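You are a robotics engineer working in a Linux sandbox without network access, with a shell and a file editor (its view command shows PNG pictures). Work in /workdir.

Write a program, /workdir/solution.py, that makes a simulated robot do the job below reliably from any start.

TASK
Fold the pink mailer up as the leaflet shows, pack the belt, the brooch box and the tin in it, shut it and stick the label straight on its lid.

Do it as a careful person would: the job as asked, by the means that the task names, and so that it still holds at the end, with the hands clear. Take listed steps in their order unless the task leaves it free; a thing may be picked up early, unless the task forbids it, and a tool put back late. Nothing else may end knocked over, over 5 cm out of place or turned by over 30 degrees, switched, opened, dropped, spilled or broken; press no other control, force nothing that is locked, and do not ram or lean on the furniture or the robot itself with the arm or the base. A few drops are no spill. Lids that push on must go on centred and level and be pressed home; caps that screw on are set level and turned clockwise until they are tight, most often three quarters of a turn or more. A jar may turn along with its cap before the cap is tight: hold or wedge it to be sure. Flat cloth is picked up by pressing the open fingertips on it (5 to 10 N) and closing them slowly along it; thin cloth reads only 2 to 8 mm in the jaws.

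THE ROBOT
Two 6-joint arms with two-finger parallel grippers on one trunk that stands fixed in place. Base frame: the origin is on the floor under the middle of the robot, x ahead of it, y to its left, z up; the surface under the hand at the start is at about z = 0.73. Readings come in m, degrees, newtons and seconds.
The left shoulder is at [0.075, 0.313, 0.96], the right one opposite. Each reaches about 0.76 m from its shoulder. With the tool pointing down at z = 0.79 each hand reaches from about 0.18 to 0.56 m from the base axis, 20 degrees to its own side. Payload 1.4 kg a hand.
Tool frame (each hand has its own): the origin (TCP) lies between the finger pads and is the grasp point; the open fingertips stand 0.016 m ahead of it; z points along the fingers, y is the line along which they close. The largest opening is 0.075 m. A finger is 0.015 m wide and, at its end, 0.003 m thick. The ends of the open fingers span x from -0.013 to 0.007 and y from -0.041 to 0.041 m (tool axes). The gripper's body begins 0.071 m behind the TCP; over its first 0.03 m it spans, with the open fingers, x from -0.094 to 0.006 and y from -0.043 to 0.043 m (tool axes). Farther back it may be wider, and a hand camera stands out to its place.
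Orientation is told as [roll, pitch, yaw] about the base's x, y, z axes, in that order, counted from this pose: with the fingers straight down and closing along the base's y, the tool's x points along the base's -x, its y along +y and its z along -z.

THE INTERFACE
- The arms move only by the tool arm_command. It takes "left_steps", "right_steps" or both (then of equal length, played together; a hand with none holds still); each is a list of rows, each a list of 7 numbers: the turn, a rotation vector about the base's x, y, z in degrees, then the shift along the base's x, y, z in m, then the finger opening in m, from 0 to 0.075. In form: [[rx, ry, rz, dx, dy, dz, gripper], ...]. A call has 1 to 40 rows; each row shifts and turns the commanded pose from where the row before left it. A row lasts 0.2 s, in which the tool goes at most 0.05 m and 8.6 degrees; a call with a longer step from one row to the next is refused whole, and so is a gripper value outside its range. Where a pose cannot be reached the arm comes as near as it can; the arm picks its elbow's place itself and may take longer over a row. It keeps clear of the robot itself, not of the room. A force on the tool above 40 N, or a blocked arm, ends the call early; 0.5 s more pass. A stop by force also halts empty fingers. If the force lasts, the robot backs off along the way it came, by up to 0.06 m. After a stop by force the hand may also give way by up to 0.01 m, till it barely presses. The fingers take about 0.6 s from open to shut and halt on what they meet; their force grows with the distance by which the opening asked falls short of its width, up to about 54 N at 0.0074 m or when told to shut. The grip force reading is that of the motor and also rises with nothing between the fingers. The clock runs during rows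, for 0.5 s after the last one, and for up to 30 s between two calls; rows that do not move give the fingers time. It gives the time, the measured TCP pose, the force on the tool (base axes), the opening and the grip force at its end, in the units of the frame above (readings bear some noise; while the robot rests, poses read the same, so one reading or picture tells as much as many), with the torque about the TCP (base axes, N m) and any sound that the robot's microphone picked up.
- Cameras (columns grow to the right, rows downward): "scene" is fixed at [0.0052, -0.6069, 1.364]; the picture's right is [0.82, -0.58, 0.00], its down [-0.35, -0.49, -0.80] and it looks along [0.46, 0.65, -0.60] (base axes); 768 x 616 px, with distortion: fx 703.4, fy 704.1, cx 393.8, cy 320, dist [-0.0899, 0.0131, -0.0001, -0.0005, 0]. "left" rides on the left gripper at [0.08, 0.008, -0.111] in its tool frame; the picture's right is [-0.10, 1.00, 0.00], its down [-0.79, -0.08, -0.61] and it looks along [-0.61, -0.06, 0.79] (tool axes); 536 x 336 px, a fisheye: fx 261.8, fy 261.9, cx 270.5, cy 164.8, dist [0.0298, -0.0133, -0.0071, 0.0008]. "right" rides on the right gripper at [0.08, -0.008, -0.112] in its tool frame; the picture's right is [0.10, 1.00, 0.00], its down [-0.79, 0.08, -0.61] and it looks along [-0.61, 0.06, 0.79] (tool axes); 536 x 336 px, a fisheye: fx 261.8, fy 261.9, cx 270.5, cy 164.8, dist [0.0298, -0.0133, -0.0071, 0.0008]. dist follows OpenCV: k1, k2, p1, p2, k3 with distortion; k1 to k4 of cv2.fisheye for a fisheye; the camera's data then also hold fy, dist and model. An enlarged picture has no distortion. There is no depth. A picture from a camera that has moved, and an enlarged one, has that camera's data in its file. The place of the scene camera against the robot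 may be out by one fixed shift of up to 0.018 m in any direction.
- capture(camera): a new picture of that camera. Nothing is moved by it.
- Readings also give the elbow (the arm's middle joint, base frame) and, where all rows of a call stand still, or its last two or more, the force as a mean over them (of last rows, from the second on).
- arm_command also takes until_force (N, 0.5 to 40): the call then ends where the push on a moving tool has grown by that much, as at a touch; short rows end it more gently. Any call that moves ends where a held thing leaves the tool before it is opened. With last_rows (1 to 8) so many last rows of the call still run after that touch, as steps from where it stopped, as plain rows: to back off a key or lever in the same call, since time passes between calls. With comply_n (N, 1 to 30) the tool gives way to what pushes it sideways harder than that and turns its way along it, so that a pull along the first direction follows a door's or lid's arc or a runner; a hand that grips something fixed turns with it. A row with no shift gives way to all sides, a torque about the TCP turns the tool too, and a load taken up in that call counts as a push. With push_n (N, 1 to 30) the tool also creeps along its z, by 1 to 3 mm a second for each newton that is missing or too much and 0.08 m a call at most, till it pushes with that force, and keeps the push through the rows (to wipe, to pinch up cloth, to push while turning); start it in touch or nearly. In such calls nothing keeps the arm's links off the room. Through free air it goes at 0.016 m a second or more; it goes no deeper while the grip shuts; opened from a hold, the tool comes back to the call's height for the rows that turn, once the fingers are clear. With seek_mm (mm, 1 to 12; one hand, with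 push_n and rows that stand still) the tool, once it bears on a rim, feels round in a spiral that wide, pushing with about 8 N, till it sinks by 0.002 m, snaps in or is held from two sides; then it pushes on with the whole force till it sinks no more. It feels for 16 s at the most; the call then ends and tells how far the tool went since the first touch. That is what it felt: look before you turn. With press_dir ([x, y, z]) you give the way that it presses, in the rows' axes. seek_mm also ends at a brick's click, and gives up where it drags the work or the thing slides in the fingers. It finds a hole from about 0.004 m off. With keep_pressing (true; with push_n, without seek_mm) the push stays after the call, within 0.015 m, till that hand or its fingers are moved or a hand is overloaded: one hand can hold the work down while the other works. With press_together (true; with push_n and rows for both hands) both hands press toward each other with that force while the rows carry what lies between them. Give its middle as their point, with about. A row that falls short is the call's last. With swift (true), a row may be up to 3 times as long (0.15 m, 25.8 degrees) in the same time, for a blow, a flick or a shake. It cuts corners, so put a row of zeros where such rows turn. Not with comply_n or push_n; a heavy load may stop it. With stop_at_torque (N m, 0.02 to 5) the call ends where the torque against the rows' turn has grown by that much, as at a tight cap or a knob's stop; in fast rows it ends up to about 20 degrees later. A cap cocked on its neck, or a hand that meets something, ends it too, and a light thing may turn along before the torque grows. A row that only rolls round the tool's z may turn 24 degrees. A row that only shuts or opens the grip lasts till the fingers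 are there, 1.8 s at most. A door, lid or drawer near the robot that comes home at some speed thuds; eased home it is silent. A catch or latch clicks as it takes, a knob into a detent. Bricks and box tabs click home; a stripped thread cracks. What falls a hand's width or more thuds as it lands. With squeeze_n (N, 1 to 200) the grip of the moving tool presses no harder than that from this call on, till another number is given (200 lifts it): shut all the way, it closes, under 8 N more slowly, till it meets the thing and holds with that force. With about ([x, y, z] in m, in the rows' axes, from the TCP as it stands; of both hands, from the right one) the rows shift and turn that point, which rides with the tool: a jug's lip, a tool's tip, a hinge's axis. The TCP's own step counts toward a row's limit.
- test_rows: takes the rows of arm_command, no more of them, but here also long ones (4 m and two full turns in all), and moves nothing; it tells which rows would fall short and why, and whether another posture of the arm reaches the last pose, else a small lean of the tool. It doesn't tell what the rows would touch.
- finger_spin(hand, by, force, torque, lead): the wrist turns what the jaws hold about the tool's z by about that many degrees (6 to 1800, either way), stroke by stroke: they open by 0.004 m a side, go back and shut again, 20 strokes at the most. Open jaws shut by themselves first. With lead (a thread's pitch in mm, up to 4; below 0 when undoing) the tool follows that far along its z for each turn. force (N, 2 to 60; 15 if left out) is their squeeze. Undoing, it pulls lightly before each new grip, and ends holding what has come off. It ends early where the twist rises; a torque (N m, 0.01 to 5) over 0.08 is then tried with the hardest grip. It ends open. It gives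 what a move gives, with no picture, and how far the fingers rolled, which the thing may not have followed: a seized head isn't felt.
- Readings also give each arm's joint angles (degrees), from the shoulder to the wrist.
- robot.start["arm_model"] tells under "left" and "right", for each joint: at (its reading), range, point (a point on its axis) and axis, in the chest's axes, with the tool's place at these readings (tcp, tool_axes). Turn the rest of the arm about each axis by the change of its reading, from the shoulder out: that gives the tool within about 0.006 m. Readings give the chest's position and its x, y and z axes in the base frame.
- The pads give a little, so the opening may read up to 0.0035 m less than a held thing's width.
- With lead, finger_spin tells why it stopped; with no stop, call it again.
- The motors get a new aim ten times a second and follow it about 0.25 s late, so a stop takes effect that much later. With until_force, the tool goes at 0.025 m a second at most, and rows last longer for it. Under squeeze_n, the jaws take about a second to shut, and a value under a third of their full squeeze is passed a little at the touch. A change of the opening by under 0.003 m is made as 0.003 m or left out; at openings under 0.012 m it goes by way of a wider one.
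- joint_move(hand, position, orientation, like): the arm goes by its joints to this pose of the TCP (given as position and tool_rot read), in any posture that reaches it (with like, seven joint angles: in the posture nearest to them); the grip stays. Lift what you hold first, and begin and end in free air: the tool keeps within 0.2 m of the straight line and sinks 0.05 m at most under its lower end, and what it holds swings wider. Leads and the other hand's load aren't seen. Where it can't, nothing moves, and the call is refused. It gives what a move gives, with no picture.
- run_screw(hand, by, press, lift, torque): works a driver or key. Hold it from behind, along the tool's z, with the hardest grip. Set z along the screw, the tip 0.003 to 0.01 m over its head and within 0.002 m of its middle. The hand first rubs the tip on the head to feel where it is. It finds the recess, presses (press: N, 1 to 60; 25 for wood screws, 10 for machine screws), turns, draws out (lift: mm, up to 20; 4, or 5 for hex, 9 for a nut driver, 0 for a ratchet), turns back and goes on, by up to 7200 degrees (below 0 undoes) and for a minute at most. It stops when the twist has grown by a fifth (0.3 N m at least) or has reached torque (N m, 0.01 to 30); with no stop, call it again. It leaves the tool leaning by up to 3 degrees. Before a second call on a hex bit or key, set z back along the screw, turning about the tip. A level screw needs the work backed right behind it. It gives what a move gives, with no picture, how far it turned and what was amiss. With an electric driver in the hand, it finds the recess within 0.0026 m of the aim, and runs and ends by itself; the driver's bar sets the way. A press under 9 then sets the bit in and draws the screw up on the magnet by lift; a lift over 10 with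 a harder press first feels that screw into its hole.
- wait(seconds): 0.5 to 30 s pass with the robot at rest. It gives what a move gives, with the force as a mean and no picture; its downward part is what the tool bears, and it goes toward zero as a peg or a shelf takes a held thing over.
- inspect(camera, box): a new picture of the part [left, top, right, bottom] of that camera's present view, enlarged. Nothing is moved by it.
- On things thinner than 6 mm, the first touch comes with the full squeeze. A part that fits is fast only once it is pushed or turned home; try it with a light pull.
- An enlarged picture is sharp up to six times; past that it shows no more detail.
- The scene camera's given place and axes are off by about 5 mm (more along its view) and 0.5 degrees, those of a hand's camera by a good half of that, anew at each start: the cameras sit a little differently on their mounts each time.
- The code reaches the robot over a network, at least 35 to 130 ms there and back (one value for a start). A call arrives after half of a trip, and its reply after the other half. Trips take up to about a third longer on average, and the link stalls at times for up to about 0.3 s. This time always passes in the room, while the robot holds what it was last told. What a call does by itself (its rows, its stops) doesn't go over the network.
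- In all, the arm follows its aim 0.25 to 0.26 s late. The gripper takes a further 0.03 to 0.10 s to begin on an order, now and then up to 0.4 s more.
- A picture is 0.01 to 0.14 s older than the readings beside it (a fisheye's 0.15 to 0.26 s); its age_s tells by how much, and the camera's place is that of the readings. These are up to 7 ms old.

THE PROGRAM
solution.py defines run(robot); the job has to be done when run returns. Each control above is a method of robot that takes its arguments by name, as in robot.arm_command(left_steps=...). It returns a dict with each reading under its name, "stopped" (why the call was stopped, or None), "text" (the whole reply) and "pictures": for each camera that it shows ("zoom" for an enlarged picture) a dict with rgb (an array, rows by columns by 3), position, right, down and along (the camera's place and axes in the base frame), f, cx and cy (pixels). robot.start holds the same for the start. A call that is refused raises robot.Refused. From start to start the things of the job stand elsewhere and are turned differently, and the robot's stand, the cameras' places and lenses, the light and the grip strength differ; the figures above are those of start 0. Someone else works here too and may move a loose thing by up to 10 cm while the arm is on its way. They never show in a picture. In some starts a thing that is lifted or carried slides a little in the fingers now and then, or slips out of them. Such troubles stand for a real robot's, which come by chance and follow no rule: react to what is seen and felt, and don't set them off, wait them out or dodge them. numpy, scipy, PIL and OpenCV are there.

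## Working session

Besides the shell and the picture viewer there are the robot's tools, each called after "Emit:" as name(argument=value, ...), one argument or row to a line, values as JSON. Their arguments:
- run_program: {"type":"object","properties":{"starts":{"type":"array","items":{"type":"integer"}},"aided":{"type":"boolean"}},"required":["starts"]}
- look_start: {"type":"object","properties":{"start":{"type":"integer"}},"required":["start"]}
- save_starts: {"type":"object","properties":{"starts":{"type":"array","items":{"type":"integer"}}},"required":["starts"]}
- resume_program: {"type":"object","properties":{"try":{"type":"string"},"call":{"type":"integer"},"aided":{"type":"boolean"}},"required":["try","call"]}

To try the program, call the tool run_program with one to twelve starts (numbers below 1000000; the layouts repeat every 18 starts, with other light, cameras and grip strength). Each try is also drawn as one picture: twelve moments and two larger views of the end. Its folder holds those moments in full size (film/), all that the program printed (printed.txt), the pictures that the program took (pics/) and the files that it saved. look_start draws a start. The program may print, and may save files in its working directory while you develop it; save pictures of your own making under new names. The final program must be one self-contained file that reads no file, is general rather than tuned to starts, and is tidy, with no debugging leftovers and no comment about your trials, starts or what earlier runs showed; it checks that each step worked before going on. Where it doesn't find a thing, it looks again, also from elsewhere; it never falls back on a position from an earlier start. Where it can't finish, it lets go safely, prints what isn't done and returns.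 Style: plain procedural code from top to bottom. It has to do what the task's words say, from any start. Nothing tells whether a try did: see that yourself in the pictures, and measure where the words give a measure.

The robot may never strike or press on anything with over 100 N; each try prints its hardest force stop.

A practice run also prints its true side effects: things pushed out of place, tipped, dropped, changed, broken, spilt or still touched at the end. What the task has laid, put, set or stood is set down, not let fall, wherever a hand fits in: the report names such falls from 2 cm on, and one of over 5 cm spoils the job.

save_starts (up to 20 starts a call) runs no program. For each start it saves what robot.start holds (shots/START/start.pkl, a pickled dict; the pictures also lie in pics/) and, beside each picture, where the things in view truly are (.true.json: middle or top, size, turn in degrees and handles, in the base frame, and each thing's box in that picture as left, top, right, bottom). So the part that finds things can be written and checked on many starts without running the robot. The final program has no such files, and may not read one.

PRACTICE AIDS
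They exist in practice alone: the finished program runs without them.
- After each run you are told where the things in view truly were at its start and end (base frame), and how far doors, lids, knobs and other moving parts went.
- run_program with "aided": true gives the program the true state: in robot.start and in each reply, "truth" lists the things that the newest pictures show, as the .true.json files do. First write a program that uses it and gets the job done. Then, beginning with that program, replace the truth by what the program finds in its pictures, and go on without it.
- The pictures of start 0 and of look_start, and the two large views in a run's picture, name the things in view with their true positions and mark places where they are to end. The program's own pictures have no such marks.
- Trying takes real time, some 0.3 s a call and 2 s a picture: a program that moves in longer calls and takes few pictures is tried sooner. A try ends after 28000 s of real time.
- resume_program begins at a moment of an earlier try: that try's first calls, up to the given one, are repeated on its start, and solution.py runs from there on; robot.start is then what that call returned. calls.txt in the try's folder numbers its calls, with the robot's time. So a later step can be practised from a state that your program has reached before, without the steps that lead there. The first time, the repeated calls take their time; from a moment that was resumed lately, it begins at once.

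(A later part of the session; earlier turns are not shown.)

View /workdir/tmp/m0.png

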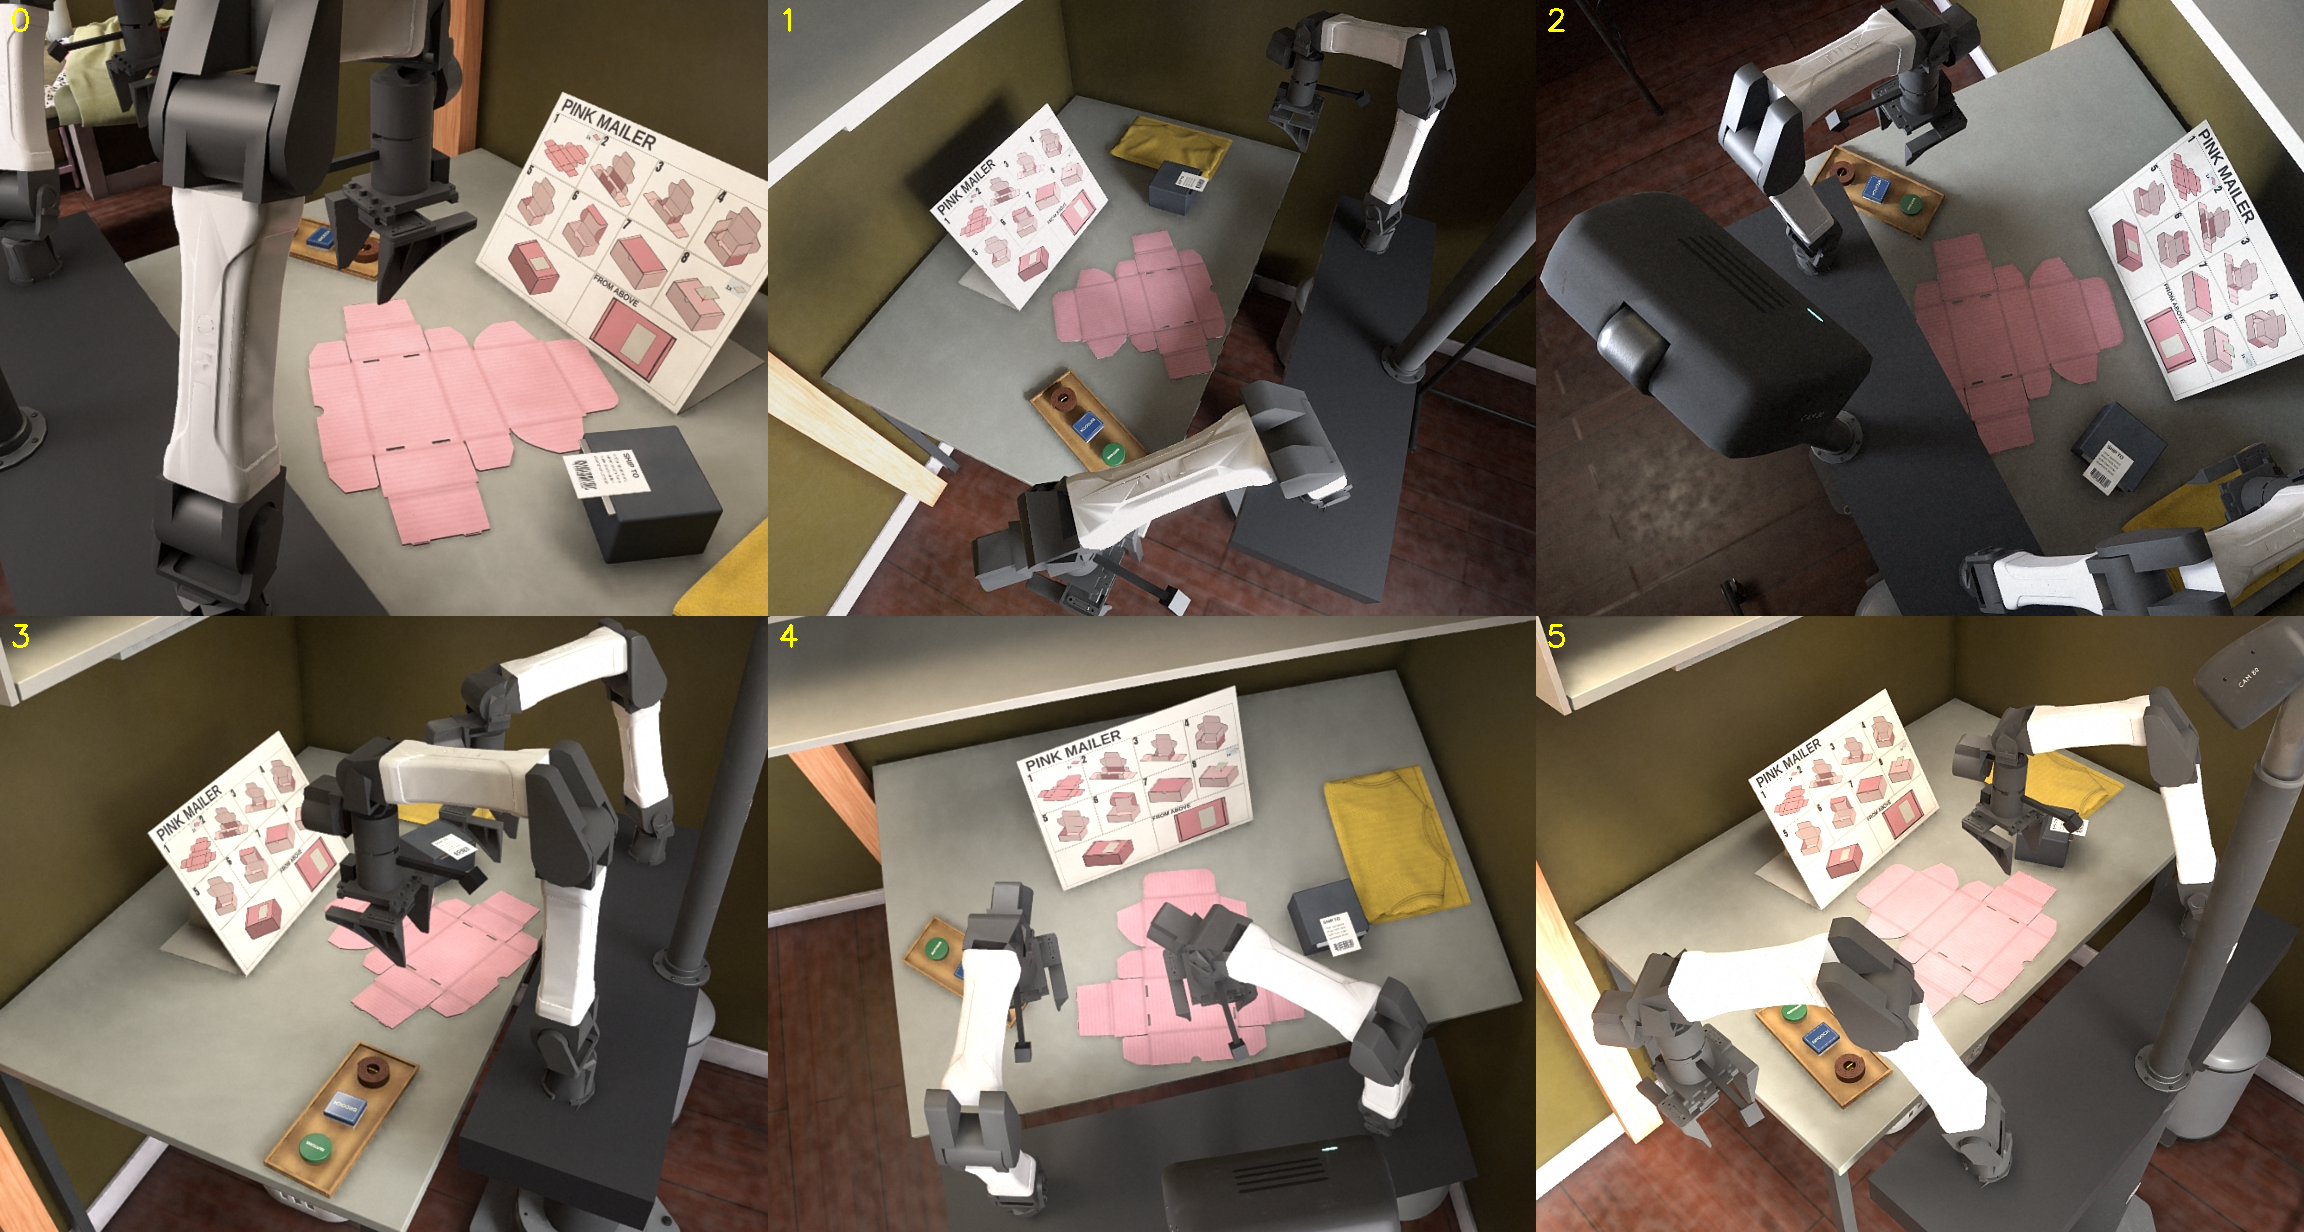

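View /workdir/tmp/m1.png

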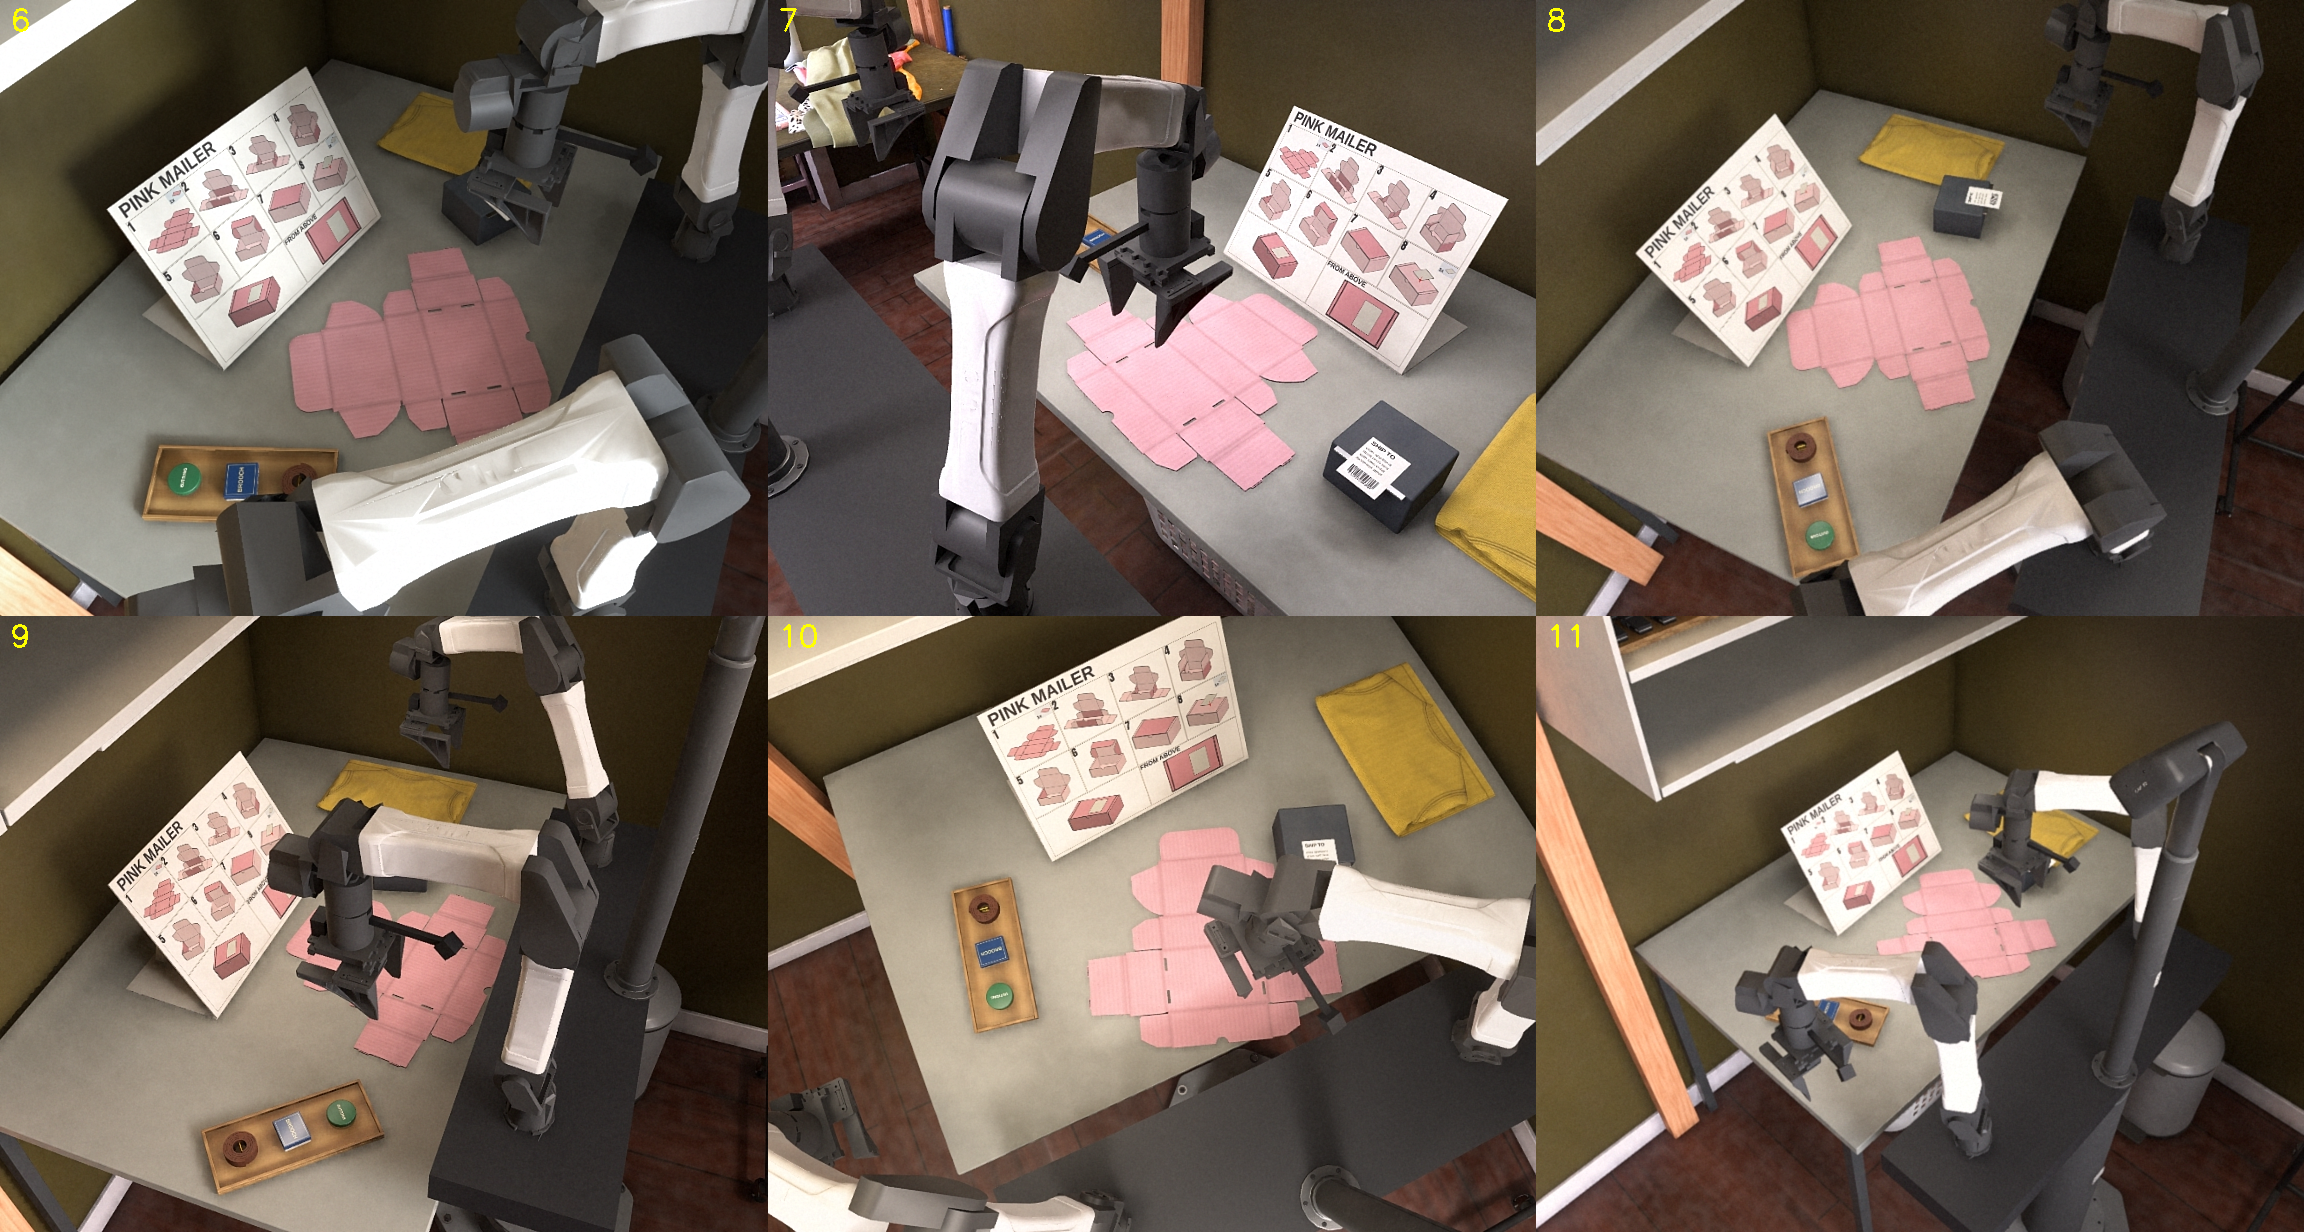

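View /workdir/tmp/m2.png

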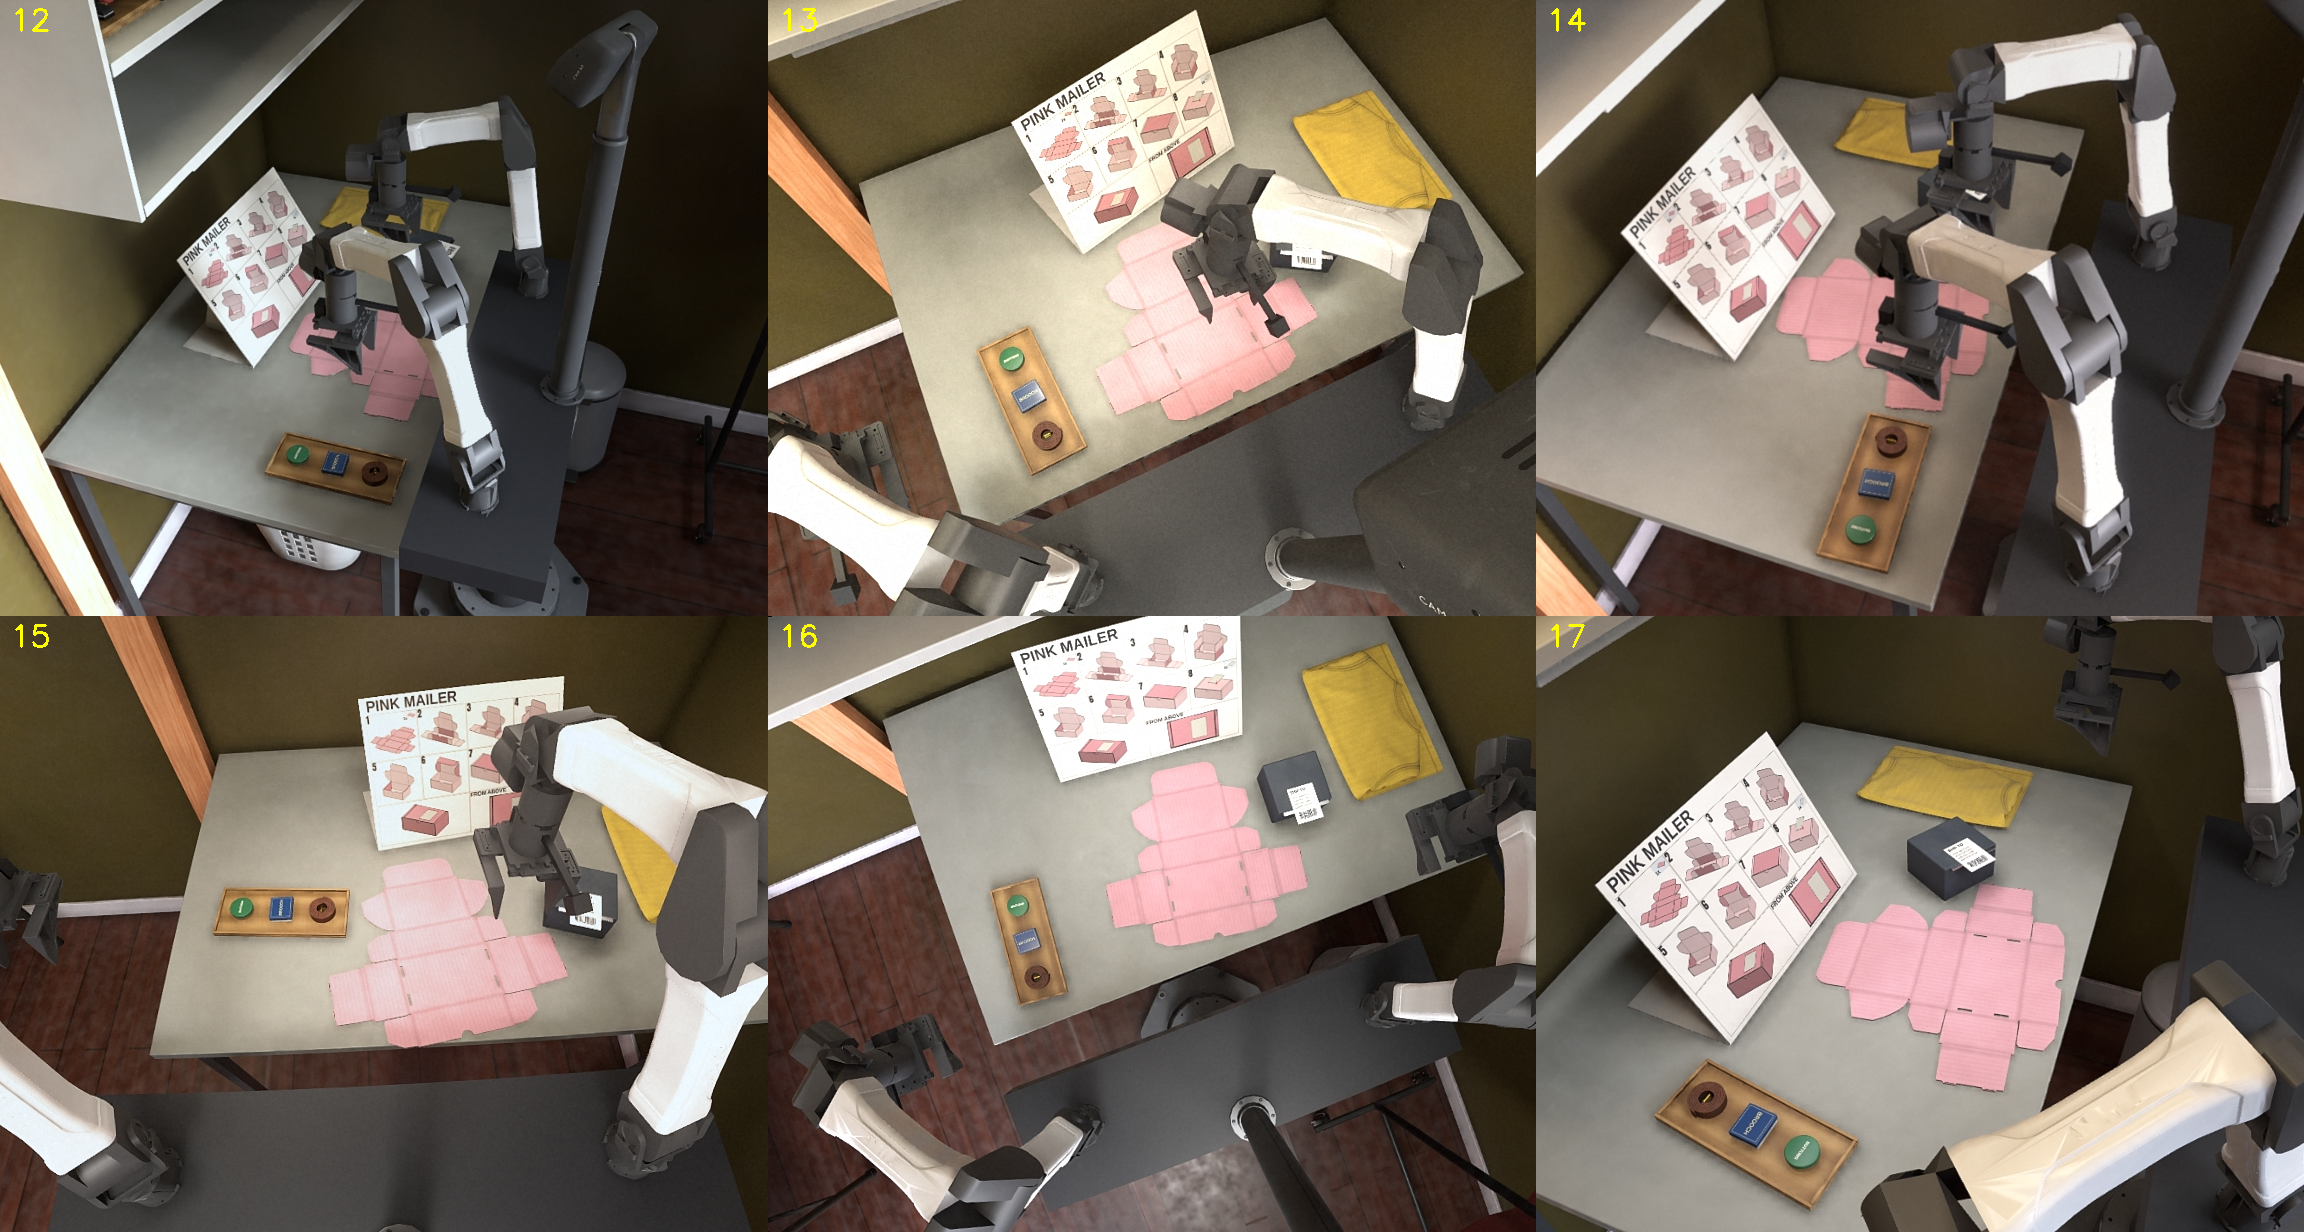

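```bash
cd /workdir; cat > solution.py <<'E'
import numpy as np, json
def run(robot):
    s=robot.start
    print(json.dumps(s.get('truth'),indent=0)[:200])
    for b in ([255,0,480,170],[255,10,370,100],[360,0,480,90],[265,80,380,170],[360,70,480,160],[330,140,545,340],[480,125,570,215],[210,250,290,395]):
        r=robot.inspect(camera='scene',box=b)
        print(r['text'])
        print({k:v for k,v in r['pictures']['zoom'].items() if k!='rgb'}, r['pictures']['zoom']['rgb'].shape)
    for t in r.get('truth',[]): print(t)
    r=robot.capture(camera='scene')
    print(r['text'])
    for t in r.get('truth',[]): print(t)
E
```

```text
(no output)
```

Emit:
run_program(
  starts=[16],
  aided=true,
)

```text
start 16: the program ran to its end; ended at 1 s after 9 calls; force stops 0; side effects: none; picture: runs/002_start16/film.png
truly, at the start (base frame, m): pink mailer middle [0.414, -0.095, 0.731], turned -99.0 degrees; belt middle [0.361, 0.319, 0.744], turned -96.0 degrees; pink mailer inside top [0.418, -0.096, 0.733], turned -99.0 degrees; brooch box middle [0.44, 0.311, 0.744], turned -92.0 degrees; tin middle [0.52, 0.304, 0.744], turned -96.0 degrees; label middle [0.493, -0.339, 0.805], turned -94.0 degrees; pink mailer right inner wall middle [0.384, -0.279, 0.731], turned to 0.0 degrees (shut 90.0, open 0.0); order tray middle [0.44, 0.311, 0.736], turned -96.0 degrees; pink mailer right wall top middle [0.389, -0.246, 0.731], turned to 0.0 degrees (shut 90.0, open 0.0); label feeder middle [0.538, -0.342, 0.767], turned -94.0 degrees; pink mailer right front ear middle [0.314, -0.189, 0.731], turned to -0.0 degrees (shut 90.0, open 0.0); pink mailer right outer wall middle [0.395, -0.213, 0.731], turned to -0.0 degrees (shut 90.0, open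 0.0); pink mailer right back ear middle [0.478, -0.216, 0.731], turned to 0.0 degrees (shut 90.0, open 0.0)
truly, at the end (base frame, m): pink mailer middle [0.414, -0.095, 0.731], turned -99.0 degrees; belt middle [0.361, 0.319, 0.744], turned -96.0 degrees; pink mailer inside top [0.418, -0.096, 0.733], turned -99.0 degrees; brooch box middle [0.44, 0.311, 0.744], turned -92.0 degrees; tin middle [0.52, 0.304, 0.744], turned -96.0 degrees; label middle [0.493, -0.339, 0.805], turned -94.0 degrees; pink mailer right inner wall middle [0.384, -0.279, 0.731], turned to 0.0 degrees (shut 90.0, open 0.0); order tray middle [0.44, 0.311, 0.736], turned -96.0 degrees; pink mailer right wall top middle [0.389, -0.246, 0.731], turned to 0.0 degrees (shut 90.0, open 0.0); label feeder middle [0.538, -0.342, 0.767], turned -94.0 degrees; pink mailer right front ear middle [0.314, -0.189, 0.731], turned to -0.0 degrees (shut 90.0, open 0.0); pink mailer right outer wall middle [0.395, -0.213, 0.731], turned to -0.0 degrees (shut 90.0, open 0.0); pink mailer right back ear middle [0.478, -0.216, 0.731], turned to 0.0 degrees (shut 90.0, open 0.0)
truly, parts that move: pink mailer right inner wall turns from 90 (shut) to 0 (open) degrees: 0 at the start, 0 to 0 on the way, 0 at the end; pink mailer right wall top turns from 90 (shut) to 0 (open) degrees: 0 at the start, 0 to 0 on the way, 0 at the end; pink mailer right front ear turns from 90 (shut) to 0 (open) degrees: -0 at the start, -0 to -0 on the way, -0 at the end; pink mailer right outer wall turns from 90 (shut) to 0 (open) degrees: -0 at the start, -0 to -0 on the way, -0 at the end; pink mailer right back ear turns from 90 (shut) to 0 (open) degrees: 0 at the start, 0 to 0 on the way, 0 at the end
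-0.213, 0.731], 'moves': 'turns', 'axis': [-0.99, 0.16, 0.0], 'pivot': [0.4, -0.182, 0.731], 'now': -0.0, 'shut_open': [90.0, 0.0]}
{'name': 'pink mailer right back ear', 'centre': [0.478, -0.216, 0.731], 'handles': [[0.472, -0.233, 0.731]], 'moves': 'turns', 'axis': [-0.99, 0.16, 0.0], 'pivot': [0.484, -0.193, 0.731], 'now': 0.0, 'shut_open': [90.0, 0.0]}
taken
{'name': 'pink mailer', 'centre': [0.414, -0.095, 0.731], 'size': [0.176, 0.108, 0.003], 'yaw': -99.0, 'tilt': 0, 'foot_top_z': [0.73, 0.733]}
{'name': 'belt', 'centre': [0.361, 0.319, 0.744], 'size': [0.052, 0.052, 0.016], 'yaw': -96.0, 'tilt': 0, 'foot_top_z': [0.736, 0.752]}
{'name': 'pink mailer inside', 'top': [0.418, -0.096, 0.733], 'size': [0.132, 0.081], 'yaw': -99.0}
{'name': 'brooch box', 'centre': [0.44, 0.311, 0.744], 'size': [0.05, 0.044, 0.016], 'yaw': -92.0, 'tilt': 0, 'foot_top_z': [0.736, 0.752]}
{'name': 'tin', 'centre': [0.52, 0.304, 0.744], 'size': [0.046, 0.046, 0.016], 'yaw': -96.0, 'tilt': 0, 'foot_top_z': [0.736, 0.752]}
{'name': 'label', 'centre': [0.493, -0.339, 0.805], 'size': [0.056, 0.076, 0.0], 'yaw': -94.0, 'tilt': 0, 'foot_top_z': [0.805, 0.806]}
{'name': 'pink mailer right inner wall', 'centre': [0.384, -0.279, 0.731], 'handles': [[0.381, -0.301, 0.731]], 'moves': 'turns', 'axis': [-0.99, 0.16, 0.0], 'pivot': [0.389, -0.249, 0.731], 'now': 0.0, 'shut_open': [90.0, 0.0]}
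{'name': 'order tray', 'centre': [0.44, 0.311, 0.736], 'size': [0.11, 0.26, 0.012], 'yaw': -96.0, 'tilt': 0, 'foot_top_z': [0.73, 0.742]}
{'name': 'pink mailer right wall top', 'centre': [0.389, -0.246, 0.731], 'moves': 'turns', 'axis': [-0.99, 0.16, 0.0], 'pivot': [0.39, -0.243, 0.731], 'now': 0.0, 'shut_open': [90.0, 0.0]}
{'name': 'label feeder', 'centre': [0.538, -0.342, 0.767], 'size': [0.12, 0.118, 0.075], 'yaw': -94.0, 'tilt': 0, 'foot_top_z': [0.73, 0.805]}
{'name': 'pink mailer right front ear', 'centre': [0.314, -0.189, 0.731], 'handles': [[0.315, -0.208, 0.731]], 'moves': 'turns', 'axis': [-0.99, 0.16, 0.0], 'pivot': [0.316, -0.166, 0.731], 'now': -0.0, 'shut_open': [90.0, 0.0]}
{'name': 'pink mailer right outer wall', 'centre': [0.395, -0.213, 0.731], 'moves': 'turns', 'axis': [-0.99, 0.16, 0.0], 'pivot': [0.4, -0.182, 0.731], 'now': -0.0, 'shut_open': [90.0, 0.0]}
{'name': 'pink mailer right back ear', 'centre': [0.478, -0.216, 0.731], 'handles': [[0.472, -0.233, 0.731]], 'moves': 'turns', 'axis': [-0.99, 0.16, 0.0], 'pivot': [0.484, -0.193, 0.731], 'now': 0.0, 'shut_open': [90.0, 0.0]}
```

```bash
cd /workdir; ls -R runs; head -30 runs/002_start16/printed.txt; cat runs/002_start16/calls.txt
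```

```text
runs:
002_start16

runs/002_start16:
calls.txt
film
film.png
pics
printed.txt
solution.py

runs/002_start16/film:
00_0s.png
01_0s.png
02_0s.png
03_1s.png
04_1s.png
05_1s.png
06_1s.png
07_1s.png
08_1s.png
09_1s.png
10_1s.png
11_1s.png

runs/002_start16/pics:
000_left.json
000_left.png
000_right.json
000_right.png
000_scene.json
000_scene.png
001_zoom.json
001_zoom.png
002_zoom.json
002_zoom.png
003_zoom.json
003_zoom.png
004_zoom.json
004_zoom.png
005_zoom.json
005_zoom.png
006_zoom.json
006_zoom.png
007_zoom.json
007_zoom.png
008_zoom.json
008_zoom.png
009_scene.json
009_scene.png
[
{
"name": "pink mailer",
"centre": [
0.414,
-0.095,
0.731
],
"size": [
0.176,
0.108,
0.003
],
"yaw": -99.0,
"tilt": 0,
"foot_top_z": [
0.73,
0.733
]
},
{
"name": "belt",
"centre": [
0.361,
0.319,
0.
3.27 times; it has an f, cx and cy of its own
{'position': array([0.3024, 0.0451, 1.8259]), 'right': array([-0.3543, -0.9351,  0.    ]), 'down': array([-0.9338,  0.3538, -0.0533]), 'along': array([ 0.0498, -0.0189, -0.9986]), 'f': 1659.9, 'cx': 473.9, 'cy': 1100.8, 'age_s': 0.069} (614, 768, 3)
6.20 times; it has an f, cx and cy of its own
{'position': array([0.3024, 0.0451, 1.8259]), 'right': array([-0.3543, -0.9351,  0.    ]), 'down': array([-0.9338,  0.3538, -0.0533]), 'along': array([ 0.0498, -0.0189, -0.9986]), 'f': 3146.2, 'cx': 906.9, 'cy': 2001.5, 'age_s': 0.073} (614, 768, 3)
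1 0.1 s inspect
2 0.1 s inspect
3 0.2 s inspect
4 0.3 s inspect
5 0.4 s inspect
6 0.5 s inspect
7 0.5 s inspect
8 0.6 s inspect
9 0.6 s capture
```

View /workdir/runs/002_start16/pics/001_zoom.png

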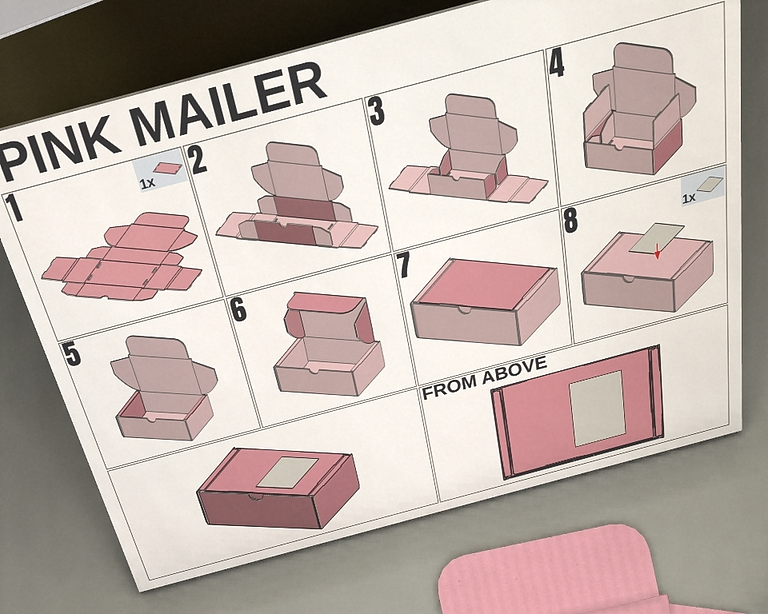

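```bash
cd /workdir; python3 -c "
import cv2,numpy as np
p='runs/002_start16/pics/'
ims=[cv2.imread(p+f'00{i}_zoom.png') for i in (2,3,4,5)]
print([i.shape for i in ims])
ims=[cv2.resize(i,(768,614)) for i in ims]
cv2.imwrite('tmp/a.png',np.vstack([np.hstack(ims[:2]),np.hstack(ims[2:])]))
ims=[cv2.imread(p+f'00{i}_zoom.png') for i in (6,7,8)]
ims=[cv2.resize(i,(768,614)) for i in ims]
cv2.imwrite('tmp/b.png',np.hstack(ims))
"
```

```text
[(614, 768, 3), (614, 768, 3), (614, 768, 3), (614, 768, 3)]
```

View /workdir/tmp/a.png

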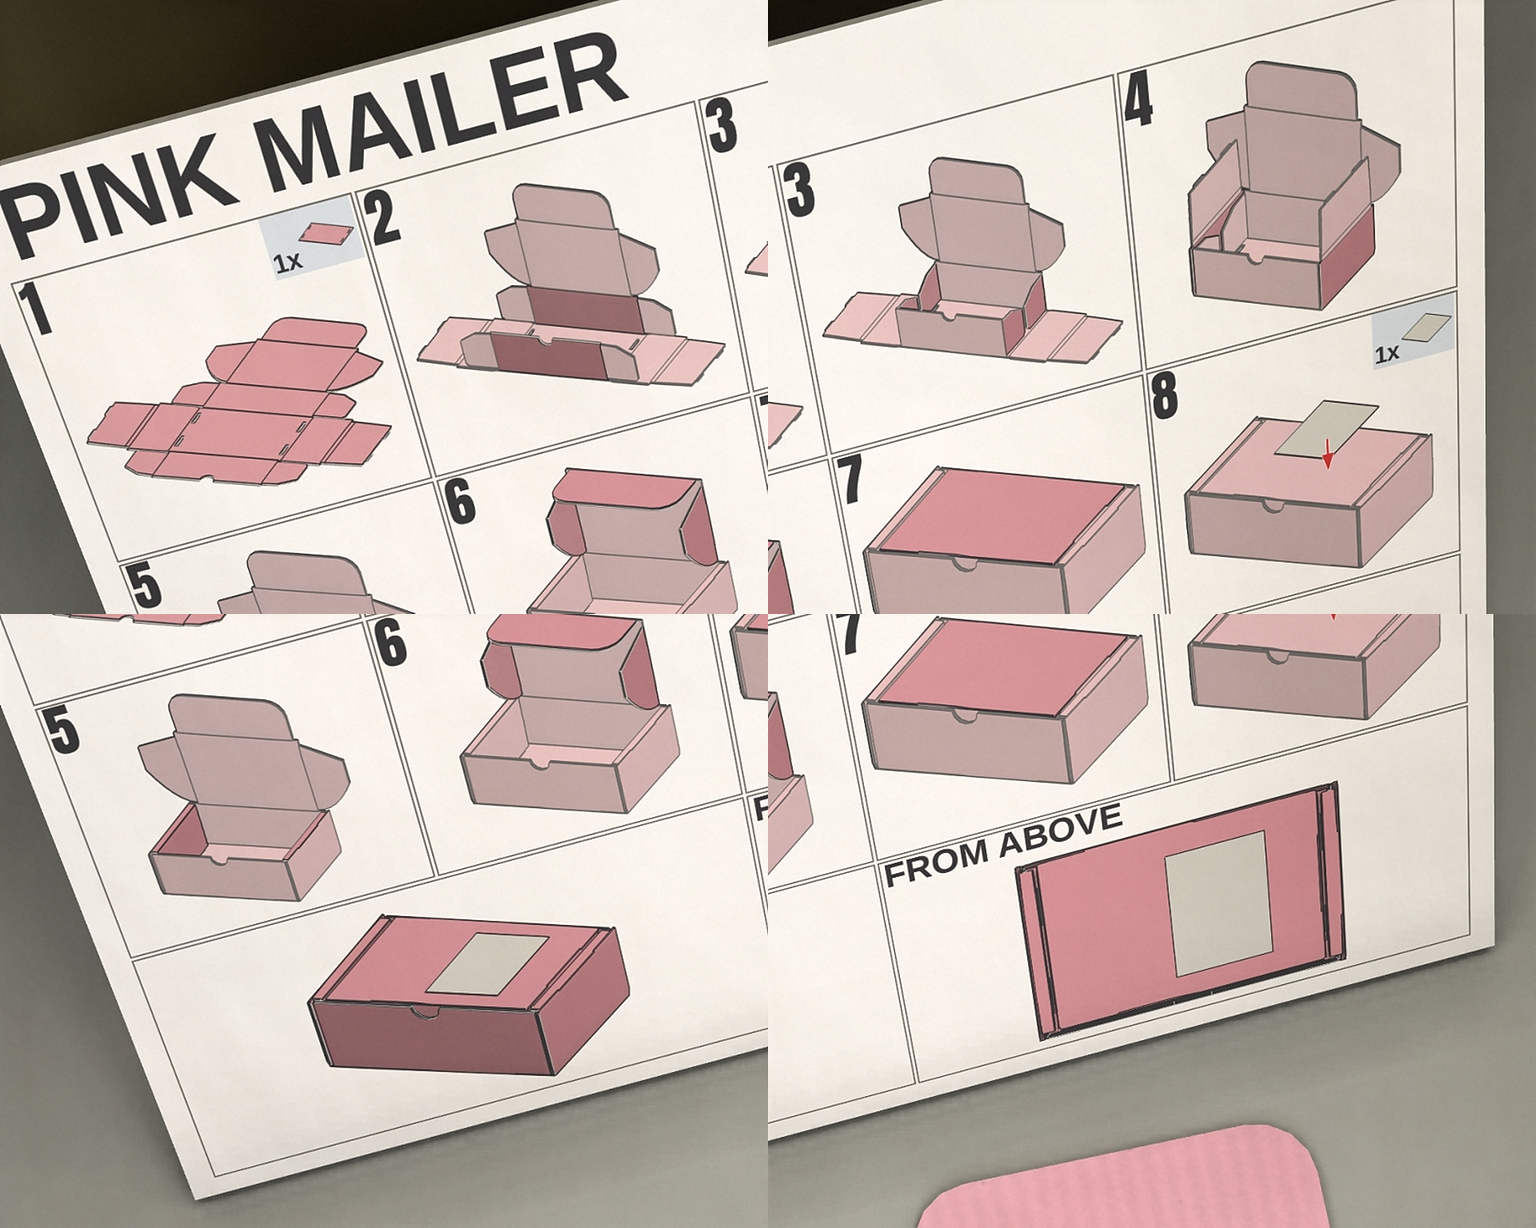

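View /workdir/tmp/b.png

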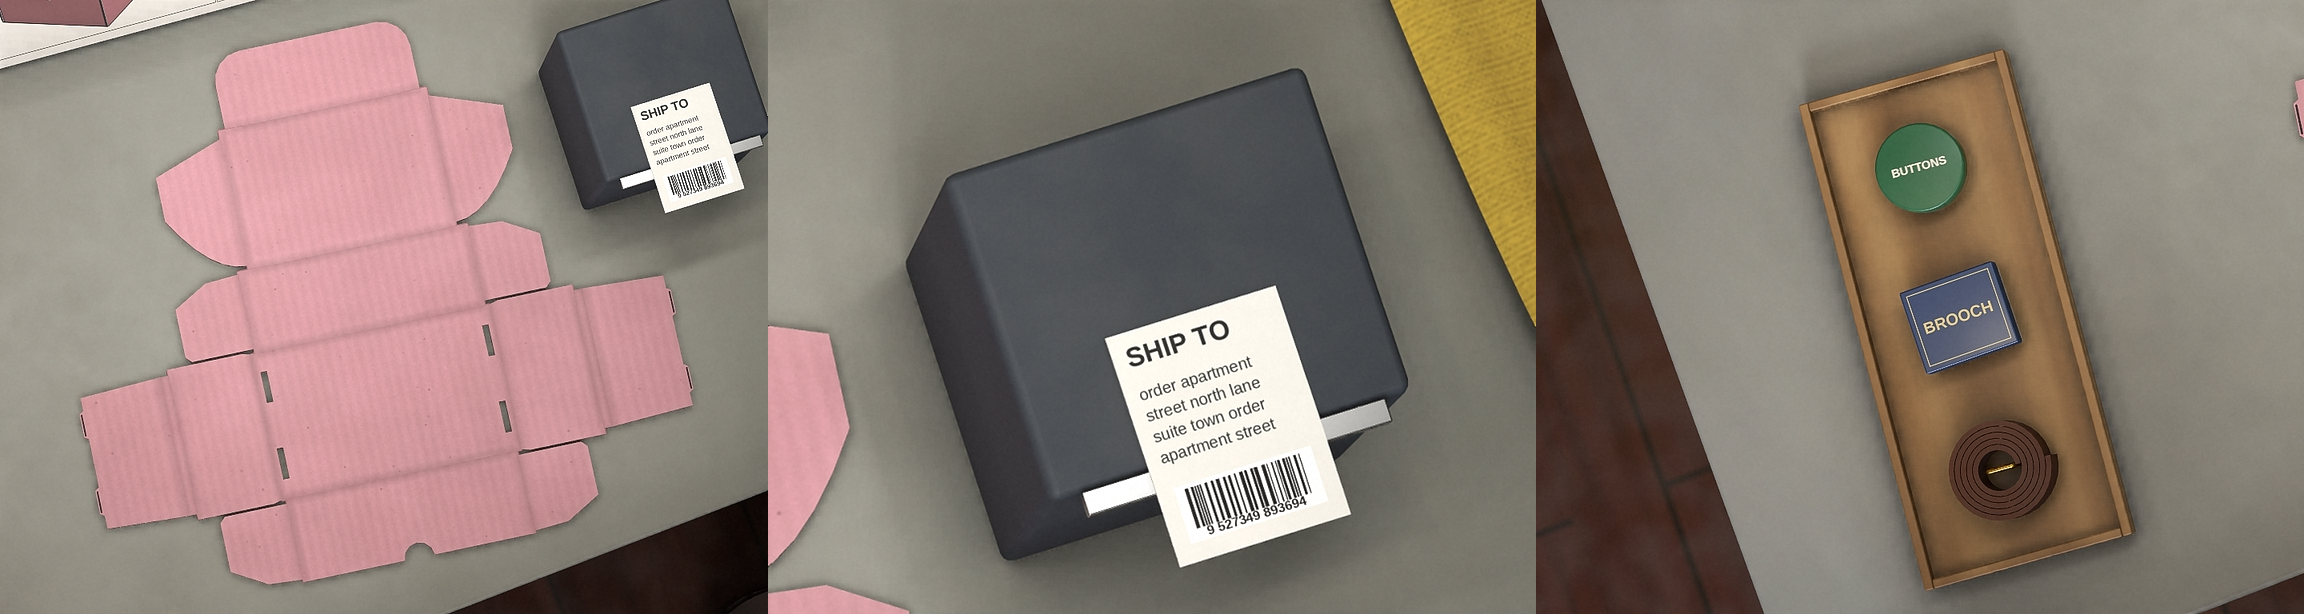

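```bash
cd /workdir; cat > solution.py <<'E'
import numpy as np, json, time
def show(r,h):
    print(r['time'], r[h+'_position'], r[h+'_tool_rot'], r[h+'_wrist_force'], r[h+'_joint angles'], r['stopped'], list(r.get('pictures',{}).keys()), time.time()%1000)
def run(robot):
    s=robot.start
    print(dir(robot))
    show(s,'right')
    r=robot.arm_command(right_steps=[[0,0,0,0,0,0,0.075]]*2); show(r,'right'); print(r['text']); print(r.keys())
    r=robot.arm_command(right_steps=[[0,0,0,0.01,0.03,-0.015,0.075]]*10); show(r,'right')
    r=robot.arm_command(right_steps=[[0,0,0,0,0,0,0.075]]*2); show(r,'right')
    r=robot.arm_command(right_steps=[[0,0,0,0,0,0,0.075]]*2); show(r,'right')
    for d in ([0.002,0,0],[0.002,0,0],[0.002,0,0],[-0.002,0,0],[-0.002,0,0],[-0.002,0,0],[0,0,0.002],[0,0,0.002],[0,0,0.002],[0,0,-0.002],[0,0,-0.002],[0,0,-0.002],[0,.002,0],[0,.002,0],[0,-.002,0],[0,-.002,0]):
        r=robot.arm_command(right_steps=[[0,0,0,*d,0.075]]); print(d,end=' '); show(r,'right')
    r=robot.arm_command(right_steps=[[0,0,0,0,0,0,0.0]]*2); show(r,'right');print(r['text'])
    r=robot.test_rows(right_steps=[[0,0,0,0.3,0,0,0.0]]); print(r)
    r=robot.wait(seconds=1); print(r['text'])
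E
```

```text
(no output)
```

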